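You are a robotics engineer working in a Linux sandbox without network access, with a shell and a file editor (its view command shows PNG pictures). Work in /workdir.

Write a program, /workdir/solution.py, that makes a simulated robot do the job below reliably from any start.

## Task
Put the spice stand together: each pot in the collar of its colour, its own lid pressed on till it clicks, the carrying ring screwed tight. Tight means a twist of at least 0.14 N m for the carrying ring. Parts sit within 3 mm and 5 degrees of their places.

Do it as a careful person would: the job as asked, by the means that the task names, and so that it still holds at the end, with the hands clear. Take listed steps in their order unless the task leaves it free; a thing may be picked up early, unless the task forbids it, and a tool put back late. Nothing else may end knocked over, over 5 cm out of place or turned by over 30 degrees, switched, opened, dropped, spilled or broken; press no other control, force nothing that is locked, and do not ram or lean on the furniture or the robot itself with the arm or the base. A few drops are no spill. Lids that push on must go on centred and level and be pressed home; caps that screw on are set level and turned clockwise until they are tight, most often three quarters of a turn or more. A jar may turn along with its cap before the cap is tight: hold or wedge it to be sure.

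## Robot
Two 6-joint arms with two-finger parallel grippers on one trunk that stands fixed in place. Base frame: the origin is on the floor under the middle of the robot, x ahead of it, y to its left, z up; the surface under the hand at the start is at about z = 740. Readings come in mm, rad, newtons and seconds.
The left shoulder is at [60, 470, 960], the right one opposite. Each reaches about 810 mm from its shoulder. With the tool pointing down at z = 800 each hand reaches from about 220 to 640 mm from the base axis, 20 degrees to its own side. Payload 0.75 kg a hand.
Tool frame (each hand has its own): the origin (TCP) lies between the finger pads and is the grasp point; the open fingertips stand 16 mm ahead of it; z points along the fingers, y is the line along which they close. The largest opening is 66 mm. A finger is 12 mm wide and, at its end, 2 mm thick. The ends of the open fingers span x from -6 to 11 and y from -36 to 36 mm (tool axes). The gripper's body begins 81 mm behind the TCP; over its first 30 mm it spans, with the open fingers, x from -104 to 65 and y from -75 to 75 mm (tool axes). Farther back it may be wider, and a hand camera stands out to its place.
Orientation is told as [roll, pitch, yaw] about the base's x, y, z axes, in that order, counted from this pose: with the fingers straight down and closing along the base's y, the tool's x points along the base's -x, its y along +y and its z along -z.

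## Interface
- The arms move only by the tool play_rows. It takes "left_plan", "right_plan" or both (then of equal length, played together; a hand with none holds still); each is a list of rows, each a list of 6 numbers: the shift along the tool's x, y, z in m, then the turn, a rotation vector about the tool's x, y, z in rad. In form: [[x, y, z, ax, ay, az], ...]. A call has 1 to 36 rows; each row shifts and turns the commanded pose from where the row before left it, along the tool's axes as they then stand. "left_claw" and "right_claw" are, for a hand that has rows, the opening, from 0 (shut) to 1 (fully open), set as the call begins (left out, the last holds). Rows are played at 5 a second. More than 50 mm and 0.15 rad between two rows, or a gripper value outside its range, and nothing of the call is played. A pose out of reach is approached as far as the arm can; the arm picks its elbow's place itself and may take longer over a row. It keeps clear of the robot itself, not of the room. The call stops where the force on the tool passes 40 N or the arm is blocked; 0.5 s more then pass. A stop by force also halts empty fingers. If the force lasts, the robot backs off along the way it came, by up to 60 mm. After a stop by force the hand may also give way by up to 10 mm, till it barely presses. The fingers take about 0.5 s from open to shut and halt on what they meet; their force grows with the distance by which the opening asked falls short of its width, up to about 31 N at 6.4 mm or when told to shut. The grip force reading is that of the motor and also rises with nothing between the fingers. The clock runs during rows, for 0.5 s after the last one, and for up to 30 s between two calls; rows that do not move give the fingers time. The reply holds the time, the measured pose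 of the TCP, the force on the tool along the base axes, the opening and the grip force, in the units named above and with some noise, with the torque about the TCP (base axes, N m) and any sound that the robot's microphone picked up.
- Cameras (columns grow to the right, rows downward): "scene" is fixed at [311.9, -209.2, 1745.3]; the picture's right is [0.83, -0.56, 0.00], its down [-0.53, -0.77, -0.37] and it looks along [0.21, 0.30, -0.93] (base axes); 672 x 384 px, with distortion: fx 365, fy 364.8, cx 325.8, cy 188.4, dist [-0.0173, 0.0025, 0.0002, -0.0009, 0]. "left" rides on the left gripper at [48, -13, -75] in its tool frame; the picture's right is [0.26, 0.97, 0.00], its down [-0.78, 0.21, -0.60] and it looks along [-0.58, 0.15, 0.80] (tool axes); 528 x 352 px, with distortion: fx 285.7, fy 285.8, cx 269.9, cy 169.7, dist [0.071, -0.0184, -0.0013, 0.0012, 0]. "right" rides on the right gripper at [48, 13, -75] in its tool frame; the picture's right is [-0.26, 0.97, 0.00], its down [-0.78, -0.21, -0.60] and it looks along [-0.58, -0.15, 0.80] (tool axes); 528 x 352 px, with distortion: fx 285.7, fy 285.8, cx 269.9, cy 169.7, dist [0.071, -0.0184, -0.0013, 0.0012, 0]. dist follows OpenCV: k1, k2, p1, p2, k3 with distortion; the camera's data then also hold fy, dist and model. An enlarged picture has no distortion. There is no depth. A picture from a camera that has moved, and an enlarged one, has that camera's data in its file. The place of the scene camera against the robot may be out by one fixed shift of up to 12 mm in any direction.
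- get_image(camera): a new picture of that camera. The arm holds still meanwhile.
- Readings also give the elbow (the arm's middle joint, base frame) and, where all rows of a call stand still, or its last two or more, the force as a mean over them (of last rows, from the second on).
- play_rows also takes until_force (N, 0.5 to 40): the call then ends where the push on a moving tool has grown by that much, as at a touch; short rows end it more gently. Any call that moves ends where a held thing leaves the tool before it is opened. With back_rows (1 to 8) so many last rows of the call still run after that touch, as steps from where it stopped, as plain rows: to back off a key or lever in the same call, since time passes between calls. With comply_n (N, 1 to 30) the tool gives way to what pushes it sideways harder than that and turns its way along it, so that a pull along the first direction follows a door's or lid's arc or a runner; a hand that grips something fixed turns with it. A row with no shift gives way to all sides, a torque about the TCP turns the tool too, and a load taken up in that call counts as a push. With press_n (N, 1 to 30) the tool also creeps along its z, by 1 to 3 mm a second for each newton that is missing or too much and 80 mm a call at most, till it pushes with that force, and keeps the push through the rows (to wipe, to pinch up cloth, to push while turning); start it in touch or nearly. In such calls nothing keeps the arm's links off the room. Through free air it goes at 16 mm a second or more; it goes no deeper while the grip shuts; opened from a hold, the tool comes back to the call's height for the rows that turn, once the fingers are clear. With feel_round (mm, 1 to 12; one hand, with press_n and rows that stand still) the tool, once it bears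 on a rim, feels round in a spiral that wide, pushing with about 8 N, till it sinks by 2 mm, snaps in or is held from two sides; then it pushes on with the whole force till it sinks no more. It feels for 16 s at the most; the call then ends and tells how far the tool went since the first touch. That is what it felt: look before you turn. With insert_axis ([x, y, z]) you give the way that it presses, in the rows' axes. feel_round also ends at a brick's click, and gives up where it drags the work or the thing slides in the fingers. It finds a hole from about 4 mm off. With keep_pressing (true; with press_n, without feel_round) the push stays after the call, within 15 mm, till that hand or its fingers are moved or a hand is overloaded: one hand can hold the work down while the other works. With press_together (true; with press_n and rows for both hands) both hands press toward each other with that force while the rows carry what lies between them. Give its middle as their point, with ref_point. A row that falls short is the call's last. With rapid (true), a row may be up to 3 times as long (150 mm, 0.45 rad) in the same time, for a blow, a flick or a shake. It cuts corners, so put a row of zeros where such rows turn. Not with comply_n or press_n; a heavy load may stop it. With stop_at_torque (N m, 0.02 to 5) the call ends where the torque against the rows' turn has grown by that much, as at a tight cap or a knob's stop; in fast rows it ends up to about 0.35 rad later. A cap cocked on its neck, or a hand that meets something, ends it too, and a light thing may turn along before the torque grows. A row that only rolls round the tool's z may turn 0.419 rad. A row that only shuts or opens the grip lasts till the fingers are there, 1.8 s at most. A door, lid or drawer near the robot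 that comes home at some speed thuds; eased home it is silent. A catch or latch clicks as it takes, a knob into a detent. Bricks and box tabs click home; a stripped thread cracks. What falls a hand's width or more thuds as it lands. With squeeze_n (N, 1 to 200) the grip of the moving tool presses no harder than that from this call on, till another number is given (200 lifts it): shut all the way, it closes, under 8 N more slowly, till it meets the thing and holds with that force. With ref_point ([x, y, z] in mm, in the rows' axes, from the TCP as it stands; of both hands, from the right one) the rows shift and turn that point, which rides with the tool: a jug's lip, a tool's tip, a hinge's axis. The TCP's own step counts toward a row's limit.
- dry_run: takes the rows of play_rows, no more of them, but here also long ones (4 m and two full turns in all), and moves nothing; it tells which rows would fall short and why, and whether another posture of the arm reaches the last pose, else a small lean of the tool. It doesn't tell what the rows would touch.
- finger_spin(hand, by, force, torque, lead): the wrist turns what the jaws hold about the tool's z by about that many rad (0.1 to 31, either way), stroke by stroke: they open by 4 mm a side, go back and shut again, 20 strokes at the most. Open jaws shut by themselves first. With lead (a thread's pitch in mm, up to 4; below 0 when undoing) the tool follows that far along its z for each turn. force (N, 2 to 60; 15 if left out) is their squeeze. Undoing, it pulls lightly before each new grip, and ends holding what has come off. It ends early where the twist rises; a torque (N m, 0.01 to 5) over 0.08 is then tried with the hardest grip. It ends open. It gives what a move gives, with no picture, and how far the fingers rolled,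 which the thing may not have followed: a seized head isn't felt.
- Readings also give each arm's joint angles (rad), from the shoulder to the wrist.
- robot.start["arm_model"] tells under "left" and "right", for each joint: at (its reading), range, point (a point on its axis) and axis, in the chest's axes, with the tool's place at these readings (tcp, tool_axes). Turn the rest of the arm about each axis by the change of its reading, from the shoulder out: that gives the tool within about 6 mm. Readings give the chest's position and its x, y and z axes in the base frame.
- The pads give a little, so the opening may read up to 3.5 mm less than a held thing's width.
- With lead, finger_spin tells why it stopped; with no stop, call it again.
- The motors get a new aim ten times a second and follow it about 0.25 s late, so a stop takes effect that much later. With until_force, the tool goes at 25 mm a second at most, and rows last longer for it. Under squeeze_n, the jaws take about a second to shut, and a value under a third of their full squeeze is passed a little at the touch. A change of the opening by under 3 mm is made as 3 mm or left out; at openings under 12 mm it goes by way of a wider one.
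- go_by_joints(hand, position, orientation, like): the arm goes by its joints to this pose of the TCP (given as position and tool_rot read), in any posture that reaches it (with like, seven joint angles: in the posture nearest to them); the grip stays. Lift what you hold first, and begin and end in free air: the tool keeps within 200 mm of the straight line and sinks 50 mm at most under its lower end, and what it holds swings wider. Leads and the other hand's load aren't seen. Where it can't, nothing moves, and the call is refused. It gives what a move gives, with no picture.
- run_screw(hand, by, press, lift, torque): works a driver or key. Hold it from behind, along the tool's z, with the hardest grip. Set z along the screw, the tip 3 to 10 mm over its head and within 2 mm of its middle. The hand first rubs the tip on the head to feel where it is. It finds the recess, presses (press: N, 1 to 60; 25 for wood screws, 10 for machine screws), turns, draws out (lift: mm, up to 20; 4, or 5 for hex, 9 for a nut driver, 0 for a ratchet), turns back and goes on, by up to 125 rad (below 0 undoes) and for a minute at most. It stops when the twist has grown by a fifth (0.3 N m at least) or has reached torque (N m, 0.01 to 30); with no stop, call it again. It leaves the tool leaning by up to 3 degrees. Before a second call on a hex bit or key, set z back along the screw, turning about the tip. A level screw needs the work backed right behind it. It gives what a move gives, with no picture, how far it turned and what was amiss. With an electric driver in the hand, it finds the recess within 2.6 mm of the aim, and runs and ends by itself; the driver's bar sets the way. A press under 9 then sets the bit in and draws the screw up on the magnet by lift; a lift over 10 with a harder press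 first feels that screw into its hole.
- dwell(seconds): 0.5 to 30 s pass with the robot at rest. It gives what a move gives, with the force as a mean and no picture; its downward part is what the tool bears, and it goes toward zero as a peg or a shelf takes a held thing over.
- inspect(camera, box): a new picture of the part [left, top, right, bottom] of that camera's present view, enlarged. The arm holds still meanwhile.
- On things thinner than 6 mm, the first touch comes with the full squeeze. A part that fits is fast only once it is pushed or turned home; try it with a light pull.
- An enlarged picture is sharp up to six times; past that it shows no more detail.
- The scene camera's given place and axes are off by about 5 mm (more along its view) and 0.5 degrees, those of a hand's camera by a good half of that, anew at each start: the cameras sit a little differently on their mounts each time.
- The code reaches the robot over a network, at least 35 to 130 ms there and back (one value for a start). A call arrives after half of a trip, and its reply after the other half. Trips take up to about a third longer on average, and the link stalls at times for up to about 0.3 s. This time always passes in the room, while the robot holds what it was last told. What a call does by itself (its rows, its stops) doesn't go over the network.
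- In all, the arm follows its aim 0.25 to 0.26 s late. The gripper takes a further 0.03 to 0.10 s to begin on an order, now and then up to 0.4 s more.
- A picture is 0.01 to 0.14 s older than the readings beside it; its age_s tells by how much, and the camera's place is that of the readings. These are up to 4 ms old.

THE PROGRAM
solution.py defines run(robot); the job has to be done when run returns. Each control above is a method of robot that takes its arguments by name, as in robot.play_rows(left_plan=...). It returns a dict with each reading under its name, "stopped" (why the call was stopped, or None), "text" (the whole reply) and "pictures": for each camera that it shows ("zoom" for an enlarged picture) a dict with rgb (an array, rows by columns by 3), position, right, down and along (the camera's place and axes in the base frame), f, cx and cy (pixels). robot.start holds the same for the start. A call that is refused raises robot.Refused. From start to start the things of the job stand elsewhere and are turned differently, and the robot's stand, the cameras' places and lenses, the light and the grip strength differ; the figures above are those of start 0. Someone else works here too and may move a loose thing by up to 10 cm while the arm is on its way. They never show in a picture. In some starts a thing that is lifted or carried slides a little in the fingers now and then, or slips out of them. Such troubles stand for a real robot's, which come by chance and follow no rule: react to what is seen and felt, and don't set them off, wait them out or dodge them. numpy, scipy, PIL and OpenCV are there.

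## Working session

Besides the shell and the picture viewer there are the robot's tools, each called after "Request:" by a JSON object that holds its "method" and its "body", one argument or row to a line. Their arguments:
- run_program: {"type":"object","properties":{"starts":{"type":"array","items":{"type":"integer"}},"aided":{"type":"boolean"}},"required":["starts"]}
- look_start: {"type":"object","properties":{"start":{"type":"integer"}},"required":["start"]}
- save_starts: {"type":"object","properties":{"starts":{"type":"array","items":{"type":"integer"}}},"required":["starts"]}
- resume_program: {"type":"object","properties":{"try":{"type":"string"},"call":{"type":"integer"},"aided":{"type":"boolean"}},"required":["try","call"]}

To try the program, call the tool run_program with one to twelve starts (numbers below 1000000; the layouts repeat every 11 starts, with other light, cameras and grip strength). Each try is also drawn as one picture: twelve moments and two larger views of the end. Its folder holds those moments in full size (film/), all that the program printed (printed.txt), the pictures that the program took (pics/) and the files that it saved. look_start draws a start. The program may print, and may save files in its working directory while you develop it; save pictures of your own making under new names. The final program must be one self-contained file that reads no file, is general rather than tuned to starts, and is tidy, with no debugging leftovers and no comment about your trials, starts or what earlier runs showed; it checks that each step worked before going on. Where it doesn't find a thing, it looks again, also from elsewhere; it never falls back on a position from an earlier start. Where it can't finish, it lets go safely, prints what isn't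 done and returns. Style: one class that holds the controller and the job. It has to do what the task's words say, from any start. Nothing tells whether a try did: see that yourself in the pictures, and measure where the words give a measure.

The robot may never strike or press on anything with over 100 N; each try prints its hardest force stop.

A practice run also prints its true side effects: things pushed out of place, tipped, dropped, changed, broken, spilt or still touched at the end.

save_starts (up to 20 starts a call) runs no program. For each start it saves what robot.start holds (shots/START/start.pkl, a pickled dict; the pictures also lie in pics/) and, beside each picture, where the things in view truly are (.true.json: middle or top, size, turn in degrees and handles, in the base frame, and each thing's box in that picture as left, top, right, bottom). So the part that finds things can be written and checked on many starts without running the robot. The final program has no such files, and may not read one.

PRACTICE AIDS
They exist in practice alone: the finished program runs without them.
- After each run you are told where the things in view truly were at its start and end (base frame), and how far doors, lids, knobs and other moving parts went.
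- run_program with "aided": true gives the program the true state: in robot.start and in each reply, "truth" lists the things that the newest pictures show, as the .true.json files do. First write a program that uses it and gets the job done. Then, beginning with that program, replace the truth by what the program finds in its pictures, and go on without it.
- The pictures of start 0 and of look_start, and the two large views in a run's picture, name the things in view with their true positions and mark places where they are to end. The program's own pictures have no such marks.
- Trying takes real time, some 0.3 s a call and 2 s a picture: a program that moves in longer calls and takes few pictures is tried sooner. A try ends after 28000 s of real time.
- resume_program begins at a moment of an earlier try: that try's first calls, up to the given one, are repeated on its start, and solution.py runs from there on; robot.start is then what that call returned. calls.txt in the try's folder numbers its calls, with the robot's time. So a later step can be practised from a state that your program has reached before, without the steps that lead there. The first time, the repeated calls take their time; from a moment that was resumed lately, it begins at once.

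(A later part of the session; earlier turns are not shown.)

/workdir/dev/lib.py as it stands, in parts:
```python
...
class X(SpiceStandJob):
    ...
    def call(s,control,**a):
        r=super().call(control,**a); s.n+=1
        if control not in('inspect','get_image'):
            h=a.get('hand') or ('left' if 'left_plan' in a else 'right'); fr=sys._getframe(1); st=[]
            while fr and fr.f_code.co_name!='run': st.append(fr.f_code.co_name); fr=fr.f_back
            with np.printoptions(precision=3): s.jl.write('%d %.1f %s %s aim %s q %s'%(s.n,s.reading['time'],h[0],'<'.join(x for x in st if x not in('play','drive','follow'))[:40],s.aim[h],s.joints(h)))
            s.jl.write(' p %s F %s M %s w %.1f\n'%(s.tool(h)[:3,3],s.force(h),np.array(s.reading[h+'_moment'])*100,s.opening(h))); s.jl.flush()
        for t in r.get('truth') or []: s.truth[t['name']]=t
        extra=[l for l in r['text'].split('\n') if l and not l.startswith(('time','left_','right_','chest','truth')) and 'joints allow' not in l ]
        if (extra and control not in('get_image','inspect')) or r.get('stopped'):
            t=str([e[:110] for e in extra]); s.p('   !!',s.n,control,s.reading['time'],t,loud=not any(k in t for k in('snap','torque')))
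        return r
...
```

Request:
{"method": "run_program", "body": {
  "starts": [0,2,3,10,12,13,14,20],
  "aided": true
}}

```text
start 0: the program ran to its end; ended at 977 s after 640 calls; force stops 0; side effects: none; picture: runs/036_start0/film.png
truly, at the start (base frame, mm): round spice stand middle [537.0, 129.0, 766.0], turned 82.0 degrees; red spice pot middle [673.0, -81.0, 769.0], turned 55.0 degrees; green spice pot middle [585.0, 277.0, 769.0], turned -53.0 degrees; blue spice pot middle [527.0, -230.0, 769.0], turned -85.0 degrees; white spice pot middle [616.0, 409.0, 769.0], turned 21.0 degrees; red pot lid middle [508.0, 349.0, 764.0], turned -17.0 degrees; green pot lid middle [434.0, -146.0, 764.0], turned -129.0 degrees; blue pot lid middle [490.0, 455.0, 764.0], turned -87.0 degrees; white pot lid middle [409.0, -58.0, 764.0], turned 72.0 degrees; carrying ring middle [642.0, -197.0, 759.0], turned -158.0 degrees; grey felt board middle [549.0, 137.0, 750.0], turned -90.0 degrees
truly, at the end (base frame, mm): round spice stand middle [514.0, 145.0, 766.0], turned 82.0 degrees; red spice pot middle [469.0, 112.0, 777.0], turned 64.0 degrees; green spice pot middle [481.0, 189.0, 777.0], turned -74.0 degrees; blue spice pot middle [558.0, 179.0, 777.0], turned 104.0 degrees; white spice pot middle [548.0, 101.0, 777.0], turned -76.0 degrees; red pot lid middle [469.0, 112.0, 805.0], turned 35.0 degrees; green pot lid middle [481.0, 189.0, 805.0], turned -52.0 degrees; blue pot lid middle [558.0, 179.0, 805.0], turned 96.0 degrees; white pot lid middle [548.0, 101.0, 805.0], turned 170.0 degrees; carrying ring middle [514.0, 145.0, 821.0], turned -7.0 degrees
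DROP blue pot #172 rel [-199.9 -146.2    9. ] tilt 0
DROP green pot #206 rel [ 57.  130.8  19. ] tilt 0
DROP green lid #324 rel [-187.3  -99.4    5. ] tilt 0
   !! 358 play_rows 524.1 ['heard: thud']
DROP blue lid #362 rel [ 40.  103.7  14. ] tilt 0
The spice stand is put together.

start 2: the program ran to its end; ended at 3329 s after 1767 calls; force stops 4, the hardest at 41 N; side effects: none; picture: runs/036_start2/film.png
truly, at the start (base frame, mm): round spice stand middle [536.0, 113.0, 766.0], turned -85.0 degrees; red spice pot middle [669.0, -50.0, 769.0], turned 105.0 degrees; green spice pot middle [680.0, 264.0, 769.0], turned -43.0 degrees; blue spice pot middle [521.0, -309.0, 765.0], turned -126.0 degrees; white spice pot middle [652.0, 350.0, 769.0], turned -19.0 degrees; red pot lid middle [476.0, 395.0, 764.0], turned 15.0 degrees; green pot lid middle [489.0, -207.0, 764.0], turned -31.0 degrees; blue pot lid middle [423.0, -31.0, 764.0], turned -163.0 degrees; white pot lid middle [423.0, -126.0, 764.0], turned -163.0 degrees; carrying ring middle [588.0, -266.0, 759.0], turned -100.0 degrees; grey felt board middle [559.0, 88.0, 750.0], turned -90.0 degrees
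truly, at the end (base frame, mm): round spice stand middle [479.0, 162.0, 766.0], turned -71.0 degrees; red spice pot middle [504.0, 212.0, 777.0], turned 119.0 degrees; green spice pot middle [529.0, 137.0, 777.0], turned -149.0 degrees; blue spice pot middle [455.0, 111.0, 777.0], turned 67.0 degrees; white spice pot middle [328.0, 141.0, 764.0], turned -175.0 degrees; red pot lid middle [554.0, 275.0, 763.0], turned -137.0 degrees; green pot lid middle [543.0, 141.0, 806.0], turned -72.0 degrees; blue pot lid middle [455.0, 111.0, 805.0], turned -84.0 degrees; white pot lid middle [504.0, 212.0, 804.0], turned -114.0 degrees; carrying ring middle [479.0, 162.0, 821.0], turned 67.0 degrees
ps so far: 4, the hardest at 41 N']
   !! 1662 play_rows 3040.5 ['stops so far: 4, the hardest at 41 N']
   !! 1664 play_rows 3053.8 ['stops so far: 4, the hardest at 41 N']
   !! 1666 play_rows 3061.7 ['stops so far: 4, the hardest at 41 N']
   !! 1667 play_rows 3064.5 ['stops so far: 4, the hardest at 41 N']
   !! 1669 play_rows 3068.9 ['stops so far: 4, the hardest at 41 N']
   !! 1671 play_rows 3072.9 ['stops so far: 4, the hardest at 41 N']
   !! 1672 play_rows 3075.7 ['stops so far: 4, the hardest at 41 N']
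   !! 1688 play_rows 3090.9 ['stops so far: 4, the hardest at 41 N']
   !! 1690 play_rows 3105.7 ['stops so far: 4, the hardest at 41 N']
   !! 1692 play_rows 3119.9 ['stops so far: 4, the hardest at 41 N']
   !! 1694 play_rows 3132.5 ['stops so far: 4, the hardest at 41 N']
   !! 1695 play_rows 3135.3 ['stops so far: 4, the hardest at 41 N']
   !! 1697 play_rows 3148.4 ['stops so far: 4, the hardest at 41 N']
SURVEY #1698 new: [] lost: ['white pot']
   !! 1699 play_rows 3155.1 ['stops so far: 4, the hardest at 41 N']
   !! 1700 play_rows 3156.7 ['stops so far: 4, the hardest at 41 N']
   !! 1716 play_rows 3171.3 ['stops so far: 4, the hardest at 41 N']
   !! 1718 play_rows 3186.4 ['stops so far: 4, the hardest at 41 N']
   !! 1720 play_rows 3200.7 ['stops so far: 4, the hardest at 41 N']
   !! 1722 play_rows 3213.2 ['stops so far: 4, the hardest at 41 N']
   !! 1723 play_rows 3216.0 ['stops so far: 4, the hardest at 41 N']
   !! 1725 play_rows 3229.7 ['stops so far: 4, the hardest at 41 N']
SURVEY #1726 new: [] lost: ['white pot']
   !! 1727 play_rows 3236.6 ['stops so far: 4, the hardest at 41 N']
   !! 1728 play_rows 3238.2 ['stops so far: 4, the hardest at 41 N']
   !! 1744 play_rows 3253.2 ['stops so far: 4, the hardest at 41 N']
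   !! 1746 play_rows 3267.7 ['stops so far: 4, the hardest at 41 N']
   !! 1748 play_rows 3282.2 ['stops so far: 4, the hardest at 41 N']
   !! 1750 play_rows 3294.8 ['stops so far: 4, the hardest at 41 N']
   !! 1751 play_rows 3297.6 ['stops so far: 4, the hardest at 41 N']
   !! 1753 play_rows 3311.7 ['stops so far: 4, the hardest at 41 N']
SURVEY #1754 new: [] lost: ['white pot']
   !! 1755 play_rows 3319.5 ['stops so far: 4, the hardest at 41 N']
   !! 1756 play_rows 3322.5 ['stops so far: 4, the hardest at 41 N']
   !! 1764 play_rows 3326.3 ['stops so far: 4, the hardest at 41 N']
   !! 1767 play_rows 3329.4 ['stops so far: 4, the hardest at 41 N']
Not in place: white pot, red pot, red lid, green lid, white lid

start 3: the program ran to its end; ended at 4445 s after 1654 calls; force stops 3, the hardest at 41 N; side effects: none; picture: runs/036_start3/film.png
truly, at the start (base frame, mm): round spice stand middle [560.0, 33.0, 766.0], turned 90.0 degrees; red spice pot middle [700.0, 202.0, 769.0], turned 76.0 degrees; green spice pot middle [588.0, 238.0, 769.0], turned -129.0 degrees; blue spice pot middle [579.0, -222.0, 769.0], turned 73.0 degrees; white spice pot middle [614.0, 360.0, 769.0], turned 84.0 degrees; red pot lid middle [464.0, 277.0, 764.0], turned 173.0 degrees; green pot lid middle [412.0, -184.0, 764.0], turned 40.0 degrees; blue pot lid middle [485.0, 376.0, 764.0], turned -140.0 degrees; white pot lid middle [488.0, -106.0, 764.0], turned -152.0 degrees; carrying ring middle [681.0, -224.0, 757.0], turned -140.0 degrees; grey felt board middle [559.0, 48.0, 750.0], turned -92.0 degrees
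truly, at the end (base frame, mm): round spice stand middle [497.0, 106.0, 766.0], turned 86.0 degrees; red spice pot middle [455.0, 68.0, 777.0], turned 164.0 degrees; green spice pot middle [461.0, 147.0, 777.0], turned -82.0 degrees; blue spice pot middle [539.0, 143.0, 777.0], turned -90.0 degrees; white spice pot middle [534.0, 64.0, 777.0], turned 8.0 degrees; red pot lid middle [493.0, 127.0, 777.0], turned -139.0 degrees; green pot lid middle [461.0, 147.0, 805.0], turned 80.0 degrees; blue pot lid middle [539.0, 143.0, 806.0], turned 90.0 degrees; white pot lid middle [455.0, 68.0, 804.0], turned 13.0 degrees; carrying ring middle [681.0, -224.0, 757.0], turned -141.0 degrees
 ['stops so far: 3, the hardest at 41 N']
   !! 1558 play_rows 4104.8 ['stops so far: 3, the hardest at 41 N']
   !! 1560 play_rows 4121.2 ['stops so far: 3, the hardest at 41 N']
   !! 1562 play_rows 4135.5 ['stops so far: 3, the hardest at 41 N']
   !! 1563 play_rows 4138.3 ['stops so far: 3, the hardest at 41 N']
   !! 1565 play_rows 4153.9 ['stops so far: 3, the hardest at 41 N']
SURVEY #1566 new: [] lost: ['white lid']
   !! 1567 play_rows 4161.5 ['stops so far: 3, the hardest at 41 N']
   !! 1568 play_rows 4163.0 ['stops so far: 3, the hardest at 41 N']
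   !! 1582 play_rows 4178.3 ['stops so far: 3, the hardest at 41 N']
   !! 1584 play_rows 4195.0 ['stops so far: 3, the hardest at 41 N']
   !! 1586 play_rows 4210.8 ['stops so far: 3, the hardest at 41 N']
   !! 1588 play_rows 4225.4 ['stops so far: 3, the hardest at 41 N']
   !! 1589 play_rows 4228.1 ['stops so far: 3, the hardest at 41 N']
   !! 1591 play_rows 4243.8 ['stops so far: 3, the hardest at 41 N']
SURVEY #1592 new: [] lost: ['white lid']
   !! 1593 play_rows 4251.7 ['stops so far: 3, the hardest at 41 N']
   !! 1594 play_rows 4253.3 ['stops so far: 3, the hardest at 41 N']
   !! 1608 play_rows 4268.5 ['stops so far: 3, the hardest at 41 N']
   !! 1610 play_rows 4285.9 ['stops so far: 3, the hardest at 41 N']
   !! 1612 play_rows 4302.9 ['stops so far: 3, the hardest at 41 N']
   !! 1614 play_rows 4317.5 ['stops so far: 3, the hardest at 41 N']
   !! 1615 play_rows 4320.2 ['stops so far: 3, the hardest at 41 N']
   !! 1617 play_rows 4336.3 ['stops so far: 3, the hardest at 41 N']
SURVEY #1618 new: [] lost: ['white lid']
ADV ring FAILED  #1618 4336
   !! 1619 play_rows 4345.6 ['stops so far: 3, the hardest at 41 N']
   !! 1620 play_rows 4347.1 ['stops so far: 3, the hardest at 41 N']
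   !! 1634 play_rows 4363.2 ['stops so far: 3, the hardest at 41 N']
   !! 1636 play_rows 4379.3 ['stops so far: 3, the hardest at 41 N']
   !! 1638 play_rows 4395.5 ['stops so far: 3, the hardest at 41 N']
   !! 1640 play_rows 4409.9 ['stops so far: 3, the hardest at 41 N']
   !! 1641 play_rows 4412.6 ['stops so far: 3, the hardest at 41 N']
   !! 1643 play_rows 4428.2 ['stops so far: 3, the hardest at 41 N']
SURVEY #1644 new: [] lost: ['white lid']
   !! 1645 play_rows 4436.7 ['stops so far: 3, the hardest at 41 N']
   !! 1646 play_rows 4439.9 ['stops so far: 3, the hardest at 41 N']
   !! 1654 play_rows 4444.9 ['stops so far: 3, the hardest at 41 N']
Not in place: red pot, blue lid, red lid, white lid, ring

start 10: the program ran to its end; ended at 1587 s after 722 calls; force stops 0; side effects: none; picture: runs/036_start10/film.png
truly, at the start (base frame, mm): round spice stand middle [539.0, 115.0, 766.0], turned -94.0 degrees; red spice pot middle [685.0, 129.0, 769.0], turned -101.0 degrees; green spice pot middle [639.0, 295.0, 769.0], turned 63.0 degrees; blue spice pot middle [594.0, -108.0, 769.0], turned -92.0 degrees; white spice pot middle [540.0, 461.0, 769.0], turned 80.0 degrees; red pot lid middle [422.0, 401.0, 764.0], turned 105.0 degrees; green pot lid middle [486.0, -50.0, 764.0], turned -23.0 degrees; blue pot lid middle [472.0, 294.0, 764.0], turned -25.0 degrees; white pot lid middle [443.0, -219.0, 764.0], turned -134.0 degrees; carrying ring middle [654.0, -149.0, 759.0], turned -24.0 degrees; grey felt board middle [549.0, 139.0, 750.0], turned -92.0 degrees
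truly, at the end (base frame, mm): round spice stand middle [516.0, 134.0, 766.0], turned -94.0 degrees; red spice pot middle [558.0, 170.0, 777.0], turned -77.0 degrees; green spice pot middle [553.0, 92.0, 777.0], turned 28.0 degrees; blue spice pot middle [474.0, 97.0, 777.0], turned -74.0 degrees; white spice pot middle [480.0, 176.0, 777.0], turned 44.0 degrees; red pot lid middle [558.0, 170.0, 805.0], turned -52.0 degrees; green pot lid middle [553.0, 92.0, 805.0], turned 128.0 degrees; blue pot lid middle [474.0, 97.0, 805.0], turned 31.0 degrees; white pot lid middle [480.0, 176.0, 805.0], turned -145.0 degrees; carrying ring middle [516.0, 134.0, 824.0], turned 116.0 degrees
DROP blue pot #153 rel [-31.  -92.5  25. ] tilt 20
DROP white lid #269 rel [-105.1  -53.5   14. ] tilt 0
DROP green lid #306 rel [ 34.9 -44.2  58. ] tilt 17
   !! 419 play_rows 654.8 ['stopped in row 6 (left hand): the held thing left the tool; the commanded pose is now the measured one']
DROP ring #556 rel [-2.   0.8 74. ] tilt 0
SURVEY #584 new: [] lost: ['ring']
SURVEY #618 new: [] lost: ['ring']
SURVEY #641 new: [] lost: ['ring']
SURVEY #664 new: [] lost: ['ring']
SURVEY #687 new: [] lost: ['ring']
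SURVEY #710 new: [] lost: ['ring']
Not in place: ring

start 12: the program ran to its end; ended at 1094 s after 863 calls; force stops 1, the hardest at 55 N; side effects: none; picture: runs/036_start12/film.png
truly, at the start (base frame, mm): round spice stand middle [546.0, 77.0, 766.0], turned -90.0 degrees; red spice pot middle [648.0, -55.0, 769.0], turned -179.0 degrees; green spice pot middle [601.0, 237.0, 769.0], turned -90.0 degrees; blue spice pot middle [661.0, -232.0, 769.0], turned 118.0 degrees; white spice pot middle [638.0, 343.0, 769.0], turned 145.0 degrees; red pot lid middle [476.0, 397.0, 764.0], turned -120.0 degrees; green pot lid middle [426.0, -110.0, 764.0], turned 110.0 degrees; blue pot lid middle [410.0, 262.0, 764.0], turned 42.0 degrees; white pot lid middle [440.0, -188.0, 764.0], turned -39.0 degrees; carrying ring middle [530.0, -298.0, 758.0], turned 22.0 degrees; grey felt board middle [546.0, 77.0, 750.0], turned -90.0 degrees
truly, at the end (base frame, mm): round spice stand middle [499.0, 110.0, 766.0], turned -87.0 degrees; red spice pot middle [536.0, 152.0, 777.0], turned -132.0 degrees; green spice pot middle [541.0, 74.0, 777.0], turned 158.0 degrees; blue spice pot middle [462.0, 69.0, 777.0], turned 162.0 degrees; white spice pot middle [458.0, 147.0, 777.0], turned -121.0 degrees; red pot lid middle [536.0, 152.0, 805.0], turned 8.0 degrees; green pot lid middle [541.0, 74.0, 805.0], turned -157.0 degrees; blue pot lid middle [236.0, 140.0, 753.0], turned 89.0 degrees; white pot lid middle [458.0, 147.0, 805.0], turned 8.0 degrees; carrying ring middle [464.0, 44.0, 804.0], turned 147.0 degrees
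at 55 N']
   !! 714 play_rows 882.0 ['stops so far: 1, the hardest at 55 N']
   !! 715 play_rows 883.8 ['stops so far: 1, the hardest at 55 N']
   !! 716 play_rows 884.8 ['stops so far: 1, the hardest at 55 N']
   !! 717 play_rows 885.8 ['stops so far: 1, the hardest at 55 N']
   !! 718 play_rows 887.5 ['stops so far: 1, the hardest at 55 N']
   !! 719 play_rows 889.3 ['stops so far: 1, the hardest at 55 N']
   !! 720 play_rows 891.1 ['stops so far: 1, the hardest at 55 N']
   !! 722 play_rows 894.7 ['stops so far: 1, the hardest at 55 N']
   !! 723 play_rows 895.7 ['stops so far: 1, the hardest at 55 N']
   !! 724 play_rows 896.7 ['stops so far: 1, the hardest at 55 N']
   !! 725 play_rows 898.5 ['stops so far: 1, the hardest at 55 N']
   !! 726 go_by_joints 899.4 ['stops so far: 1, the hardest at 55 N']
DROP ring #727 rel [-40.4 -69.5  54. ] tilt 49
   !! 728 play_rows 901.7 ['stops so far: 1, the hardest at 55 N']
   !! 729 play_rows 902.7 ['stops so far: 1, the hardest at 55 N']
   !! 730 play_rows 903.9 ['stops so far: 1, the hardest at 55 N']
   !! 731 play_rows 904.7 ['stops so far: 1, the hardest at 55 N']
   !! 732 play_rows 909.6 ['stops so far: 1, the hardest at 55 N']
   !! 748 play_rows 927.8 ['stops so far: 1, the hardest at 55 N']
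   !! 749 play_rows 930.6 ['stops so far: 1, the hardest at 55 N']
   !! 751 play_rows 961.0 ['stops so far: 1, the hardest at 55 N']
   !! 753 play_rows 986.2 ['stops so far: 1, the hardest at 55 N']
   !! 754 play_rows 987.2 ['stops so far: 1, the hardest at 55 N']
   !! 755 play_rows 990.0 ['stops so far: 1, the hardest at 55 N']
   !! 757 play_rows 1018.9 ['stops so far: 1, the hardest at 55 N']
   !! 759 play_rows 1037.3 ['stops so far: 1, the hardest at 55 N']
   !! 760 play_rows 1040.7 ['stops so far: 1, the hardest at 55 N']
ADV ring FAILED  #761 1041
   !! 762 play_rows 1050.3 ['stops so far: 1, the hardest at 55 N']
   !! 772 play_rows 1055.1 ['stops so far: 1, the hardest at 55 N']
   !! 773 play_rows 1058.1 ['stops so far: 1, the hardest at 55 N']
   !! 789 play_rows 1063.7 ['stops so far: 1, the hardest at 55 N']
   !! 805 play_rows 1069.0 ['stops so far: 1, the hardest at 55 N']
   !! 821 play_rows 1074.3 ['stops so far: 1, the hardest at 55 N']
ADV ring FAILED  #836 1074
   !! 837 play_rows 1079.8 ['stops so far: 1, the hardest at 55 N']
   !! 853 play_rows 1086.8 ['stops so far: 1, the hardest at 55 N']
   !! 863 play_rows 1093.7 ['stops so far: 1, the hardest at 55 N']
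Not in place: blue lid, ring

start 13: the program ran to its end; ended at 1304 s after 930 calls; force stops 0; side effects: none; picture: runs/036_start13/film.png
truly, at the start (base frame, mm): round spice stand middle [536.0, 113.0, 766.0], turned -85.0 degrees; red spice pot middle [669.0, -50.0, 769.0], turned 105.0 degrees; green spice pot middle [680.0, 264.0, 769.0], turned -43.0 degrees; blue spice pot middle [521.0, -309.0, 765.0], turned -126.0 degrees; white spice pot middle [652.0, 350.0, 769.0], turned -19.0 degrees; red pot lid middle [476.0, 395.0, 764.0], turned 15.0 degrees; green pot lid middle [489.0, -207.0, 764.0], turned -31.0 degrees; blue pot lid middle [423.0, -31.0, 764.0], turned -163.0 degrees; white pot lid middle [423.0, -126.0, 764.0], turned -163.0 degrees; carrying ring middle [588.0, -266.0, 759.0], turned -100.0 degrees; grey felt board middle [559.0, 88.0, 750.0], turned -90.0 degrees
truly, at the end (base frame, mm): round spice stand middle [515.0, 130.0, 766.0], turned -88.0 degrees; red spice pot middle [554.0, 171.0, 777.0], turned 110.0 degrees; green spice pot middle [557.0, 92.0, 777.0], turned 3.0 degrees; blue spice pot middle [478.0, 90.0, 777.0], turned 67.0 degrees; white spice pot middle [474.0, 169.0, 777.0], turned 99.0 degrees; red pot lid middle [554.0, 171.0, 805.0], turned -115.0 degrees; green pot lid middle [564.0, 86.0, 804.0], turned 33.0 degrees; blue pot lid middle [478.0, 90.0, 805.0], turned 85.0 degrees; white pot lid middle [492.0, 136.0, 777.0], turned 0.0 degrees; carrying ring middle [515.0, 130.0, 821.0], turned 122.0 degrees
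DROP white pot #98 rel [-41.6  34.3  27. ] tilt 0
DROP blue lid #271 rel [-41.7 -56.8  60. ] tilt 0
   !! 368 play_rows 538.3 ['heard: thud']
DROP green lid #372 rel [ 49.3 -45.6  55. ] tilt 101
ADV green lid FAILED  #409 648
ADV green lid FAILED  #488 675
DROP white lid #559 rel [-21.5   4.5  26. ] tilt 118
ADV white lid FAILED  #595 868
ADV white lid FAILED  #674 894
   !! 724 play_rows 962.0 ['heard: thud']
DROP ring #728 rel [-141.6   75.7    3. ] tilt 90
Not in place: green lid, white lid

start 14: the program ran to its end; ended at 1012 s after 664 calls; force stops 0; side effects: none; picture: runs/036_start14/film.png
truly, at the start (base frame, mm): round spice stand middle [560.0, 33.0, 766.0], turned 90.0 degrees; red spice pot middle [700.0, 202.0, 769.0], turned 76.0 degrees; green spice pot middle [588.0, 238.0, 769.0], turned -129.0 degrees; blue spice pot middle [579.0, -222.0, 769.0], turned 73.0 degrees; white spice pot middle [614.0, 360.0, 769.0], turned 84.0 degrees; red pot lid middle [464.0, 277.0, 764.0], turned 173.0 degrees; green pot lid middle [412.0, -184.0, 764.0], turned 40.0 degrees; blue pot lid middle [485.0, 376.0, 764.0], turned -140.0 degrees; white pot lid middle [488.0, -106.0, 764.0], turned -152.0 degrees; carrying ring middle [681.0, -224.0, 757.0], turned -140.0 degrees; grey felt board middle [559.0, 48.0, 750.0], turned -92.0 degrees
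truly, at the end (base frame, mm): round spice stand middle [495.0, 104.0, 766.0], turned 91.0 degrees; red spice pot middle [456.0, 64.0, 777.0], turned 150.0 degrees; green spice pot middle [455.0, 143.0, 777.0], turned -37.0 degrees; blue spice pot middle [533.0, 145.0, 777.0], turned -62.0 degrees; white spice pot middle [535.0, 65.0, 777.0], turned -66.0 degrees; red pot lid middle [456.0, 64.0, 805.0], turned 59.0 degrees; green pot lid middle [455.0, 143.0, 805.0], turned 72.0 degrees; blue pot lid middle [533.0, 145.0, 805.0], turned 66.0 degrees; white pot lid middle [535.0, 65.0, 805.0], turned 124.0 degrees; carrying ring middle [681.0, -224.0, 757.0], turned -140.0 degrees
   !! 206 play_rows 332.1 ['stopped in row 7 (left hand): the held thing left the tool; the commanded pose is now the measured one']
DROP white lid #365 rel [  -6.9 -209.9   14. ] tilt 0
DROP red lid #405 rel [-39.7 -42.4  56. ] tilt 0
DROP blue lid #480 rel [37.8 37.8 56. ] tilt 0
ADV ring FAILED  #576 960
ADV ring FAILED  #640 992
Not in place: ring

start 20: the program ran to its end; ended at 2033 s after 888 calls; force stops 0; side effects: none; picture: runs/036_start20/film.png
truly, at the start (base frame, mm): round spice stand middle [552.0, 100.0, 766.0], turned -6.0 degrees; red spice pot middle [611.0, -48.0, 769.0], turned -88.0 degrees; green spice pot middle [622.0, 274.0, 769.0], turned 101.0 degrees; blue spice pot middle [605.0, -286.0, 765.0], turned 93.0 degrees; white spice pot middle [568.0, 357.0, 769.0], turned -122.0 degrees; red pot lid middle [476.0, 421.0, 764.0], turned -176.0 degrees; green pot lid middle [423.0, -180.0, 764.0], turned 112.0 degrees; blue pot lid middle [443.0, 241.0, 764.0], turned 85.0 degrees; white pot lid middle [414.0, -38.0, 764.0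], turned 7.0 degrees; carrying ring middle [522.0, -135.0, 759.0], turned -8.0 degrees; grey felt board middle [551.0, 110.0, 750.0], turned -88.0 degrees
truly, at the end (base frame, mm): round spice stand middle [510.0, 133.0, 766.0], turned -9.0 degrees; red spice pot middle [476.0, 179.0, 777.0], turned -121.0 degrees; green spice pot middle [556.0, 167.0, 777.0], turned 48.0 degrees; blue spice pot middle [543.0, 89.0, 777.0], turned -56.0 degrees; white spice pot middle [465.0, 101.0, 777.0], turned 19.0 degrees; red pot lid middle [476.0, 179.0, 805.0], turned 160.0 degrees; green pot lid middle [556.0, 167.0, 805.0], turned 15.0 degrees; blue pot lid middle [543.0, 89.0, 805.0], turned 107.0 degrees; white pot lid middle [465.0, 101.0, 805.0], turned 78.0 degrees; carrying ring middle [510.0, 133.0, 821.0], turned 126.0 degrees
DROP red pot #161 rel [-160.1  -81.4   14. ] tilt 90
   !! 209 play_rows 573.3 ['stopped in row 6 (left hand): the held thing left the tool; the commanded pose is now the measured one']
DROP white pot #214 rel [ 61.8 104.   24. ] tilt 90
DROP green pot #256 rel [60.8 47.  39. ] tilt 0
DROP blue pot #339 rel [-202.9 -267.7    9. ] tilt 180
DROP ring #734 rel [  12.2 -265.7    9. ] tilt 95
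The spice stand is put together.
```

```bash
cd /workdir
sed -i "s/'chest','truth'))/'chest','truth','stops so far'))/" dev/xbase.py
cat > dev/ev.sh <<'E'
#!/bin/sh
# short event list of a run
grep -h "^ADV\|^DROP\|^SURVEY\|^NO GRIP\|^AUDIT\|!!\|^gripped" /workdir/runs/$1/detail.txt | grep -v "\['stops so far\|heard: snap\|torque grew" | sed 's/ miss .*call/ call/; s/the commanded pose is now.*//; s/play_rows//' | cut -c1-150
E
chmod +x dev/ev.sh; dev/ev.sh 036_start2 | grep -v "^SURVEY.*new: \[\] lost: \[\]" | head -64
```

```text
SURVEY #41 new:  lost: []
gripped stand left cost 2.4 tilt 10 w 5.2 call 71
gripped white pot left cost 2.1 tilt 10 w 47.2 call 88
ADV white pot ok seated #77 164
gripped red pot right cost 23.2 tilt 50 w 47.2 call 116
ADV red pot ok  #106 198
gripped red pot left cost 1.9 tilt 5 w 46.8 call 138
ADV red pot ok seated #128 236
gripped green pot left cost 3.9 tilt 20 w 47.2 call 164
DROP green pot #172 rel [ 94.4 119.4  24.1] tilt 90
ADV green pot FAILED  #156 262
SURVEY #192 new: ['pot'] lost: []
gripped blue pot right cost 7.3 tilt 20 w 46.8 call 205
DROP blue pot #216 rel [-40.9 -39.8  27. ] tilt 0
ADV blue pot FAILED  #194 315
SURVEY #236 new: ['pot'] lost: []
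ADV blue pot ok seated #238 345
gripped green pot left cost 13.7 tilt 40 w 47.2 call 255
ADV green pot FAILED  #243 377
AUDIT True 277
SURVEY #294 new: ['pot'] lost: []
gripped green pot left cost 2.5 tilt 15 w 47.2 call 305
ADV green pot ok seated #296 456
gripped blue lid left cost 1.3 tilt 15 w 13.6 call 338
ADV blue lid ok seated #329 504
gripped white lid left cost 4.6 tilt 35 w 13.6 call 374
   !! 378  534.7 ['heard: thud']
DROP white lid #382 rel [-118.1   99.     9. ] tilt 117
ADV white lid FAILED  #364 538
SURVEY #402 new: ['lid'] lost: []
NO GRIP green lid 411
ADV green lid FAILED  #405 571
SURVEY #428 new: ['lid'] lost: []
gripped red lid left cost 0.8 tilt 5 w 14.0 call 440
DROP red lid #448 rel [ 39.4 146.2  13. ] tilt 133
ADV red lid FAILED  #431 614
SURVEY #468 new: ['lid'] lost: []
gripped red lid left cost 19.9 tilt 45 w 47.2 call 479
ADV red lid ok  #471 673
NO GRIP red lid 496
ADV red lid FAILED  #491 689
AUDIT True 507
SURVEY #524 new: ['lid'] lost: []
gripped green lid left cost 7.4 tilt 40 w 14.0 call 534
DROP green lid #543 rel [ 56.4 -36.6  56. ] tilt 106
ADV green lid FAILED  #526 745
AUDIT True 557
SURVEY #585 new: ['lid'] lost: []
NO GRIP green lid 588
ADV green lid FAILED  #588 858
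SURVEY #614 new: ['lid'] lost: []
NO GRIP white lid 617
ADV white lid FAILED  #617 946
AUDIT True 627
SURVEY #653 new: ['lid'] lost: []
NO GRIP green lid 656
ADV green lid FAILED  #656 1041
NO GRIP green lid 673
ADV green lid FAILED  #673 1047
NO GRIP green lid 689
ADV green lid FAILED  #689 1052
gripped red lid left cost 0.8 tilt 5 w 14.0 call 716
ADV red lid FAILED  #705 1118
gripped red lid left cost 1.0 tilt 5 w 14.0 call 776
```

```bash
cd /workdir; dev/ev.sh 036_start3 | grep -v "^SURVEY.*new: \[\] lost: \[\]" | awk '/lid/{f=1} f' | head -34; echo; dev/ev.sh 036_start12 | grep -v "^SURVEY.*new: \[\] lost: \[\]" | grep -v "ok seated\|^gripped" | head -24
```

```text
gripped blue lid left cost 0.9 tilt 10 w 13.8 call 390
DROP blue lid #401 rel [43.1 33.2 58.1] tilt 12
ADV blue lid FAILED  #381 575
gripped blue lid left cost 1.2 tilt 9 w 13.9 call 447
ADV blue lid FAILED  #437 617
AUDIT True 471
gripped blue lid left cost 1.1 tilt 10 w 13.9 call 497
ADV blue lid FAILED  #486 672
gripped blue lid left cost 1.1 tilt 5 w 13.9 call 538
ADV blue lid FAILED  #528 719
gripped blue lid left cost 1.1 tilt 10 w 13.9 call 585
ADV blue lid FAILED  #571 771
gripped blue lid left cost 1.1 tilt 10 w 13.9 call 629
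ADV blue lid FAILED  #618 819
gripped red lid left cost 0.8 tilt 5 w 13.9 call 670
DROP red lid #678 rel [-6.  18.5 27. ] tilt 118
ADV red lid FAILED  #660 851
SURVEY #708 new: [] lost: ['red lid']
gripped red lid right cost 3.3 tilt 30 w 13.5 call 716
DROP red lid #724 rel [-6.1 18.6 27. ] tilt 118
ADV red lid FAILED  #708 977
SURVEY #756 new: ['lid', 'lid'] lost: []
gripped red lid left cost 3.7 tilt 10 w 13.8 call 771
ADV red lid FAILED  #763 1159
AUDIT True 809
SURVEY #835 new: [] lost: ['white lid']
gripped red lid left cost 1.0 tilt 0 w 13.9 call 845
ADV red lid FAILED  #835 1295
SURVEY #888 new: [] lost: ['white lid']
gripped red lid left cost 1.0 tilt 0 w 13.9 call 897
ADV red lid FAILED  #888 1416
SURVEY #936 new: [] lost: ['white lid']
gripped red lid left cost 1.1 tilt 0 w 13.9 call 949
ADV red lid FAILED  #936 1543

SURVEY #41 new:  lost: []
DROP blue pot #108 rel [ 159.9 -348.4   19. ] tilt 1
ADV blue pot FAILED  #90 277
SURVEY #235 new: ['pot', 'ring'] lost: []
DROP red pot #262 rel [33.7 38.8 27. ] tilt 0
ADV red pot FAILED  #241 366
SURVEY #282 new: ['pot'] lost: []
DROP green pot #336 rel [ 38.9 -40.   27. ] tilt 0
ADV green pot FAILED  #316 462
SURVEY #356 new: ['pot'] lost: []
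DROP blue lid #442 rel [-266.8   28.3    3. ] tilt 133
ADV blue lid FAILED  #421 601
SURVEY #462 new: ['lid'] lost: []
ADV white lid ok  #465 654
DROP red lid #541 rel [ 50.8 159.7  14. ] tilt 0
ADV red lid FAILED  #524 729
SURVEY #561 new: ['lid'] lost: []
NO GRIP blue lid 564
ADV blue lid FAILED  #564 753
AUDIT True 574
NO GRIP blue lid 618
ADV blue lid FAILED  #618 801
NO GRIP blue lid 635
ADV blue lid FAILED  #635 808
```

```bash
cd /workdir; wc -l src/*; ls dev runs | head -150
```

```text
  179 src/a_geom.py
  394 src/b_vision.py
    6 src/build.sh
  439 src/c_ctrl.py
  297 src/d_plan.py
  174 src/e_seat.py
  231 src/f_job.py
    4 src/z_run.py
 1724 total
dev:
all0.py
an10.py
an10b.py
base.py
bundle.py
e1.py
e2.py
e3.py
e4.py
e5.py
e6.py
e7.py
ed.py
ev.sh
fit_fingers.py
fitshape.py
kin.py
lib.py
mont.py
off.py
scan1.py
scan2.py
shapes0.py
stats.py
t1.py
t2.py
t3.py
t4.py
t5.py
t6.py
vis0.py
vis1.py
x1.py
x10.py
x11.py
x2.py
x3.py
x4.py
x5.py
x6.py
x7.py
x8.py
x9.py
xbase.py

runs:
002_start4
003_start4
004_start4
005_start23
005_start4
005_start5
005_start7
006_start4
007_start4
008_start4
009_start1
009_start2
009_start3
009_start4
009_start5
009_start6
010_start15
010_start23
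010_start41
011_start15
011_start4
012_start4
013_start4
014_start4
015_start4
016_start4
017_start4
018_start10
019_start10
020_start10
020_start9
021_start10
022_start10
023_start10
024_start10
025_start10
026_start10
027_start10
028_start10
029_start10
030_start14
030_start15
030_start16
030_start19
030_start2
030_start6
030_start7
030_start9
031_start10
032_start10
033_start0
033_start2
033_start4
034_start4
035_start1
035_start15
035_start2
035_start21
035_start3
035_start5
035_start6
035_start7
035_start8
035_start9
036_start0
036_start10
036_start12
036_start13
036_start14
036_start2
036_start20
036_start3
```

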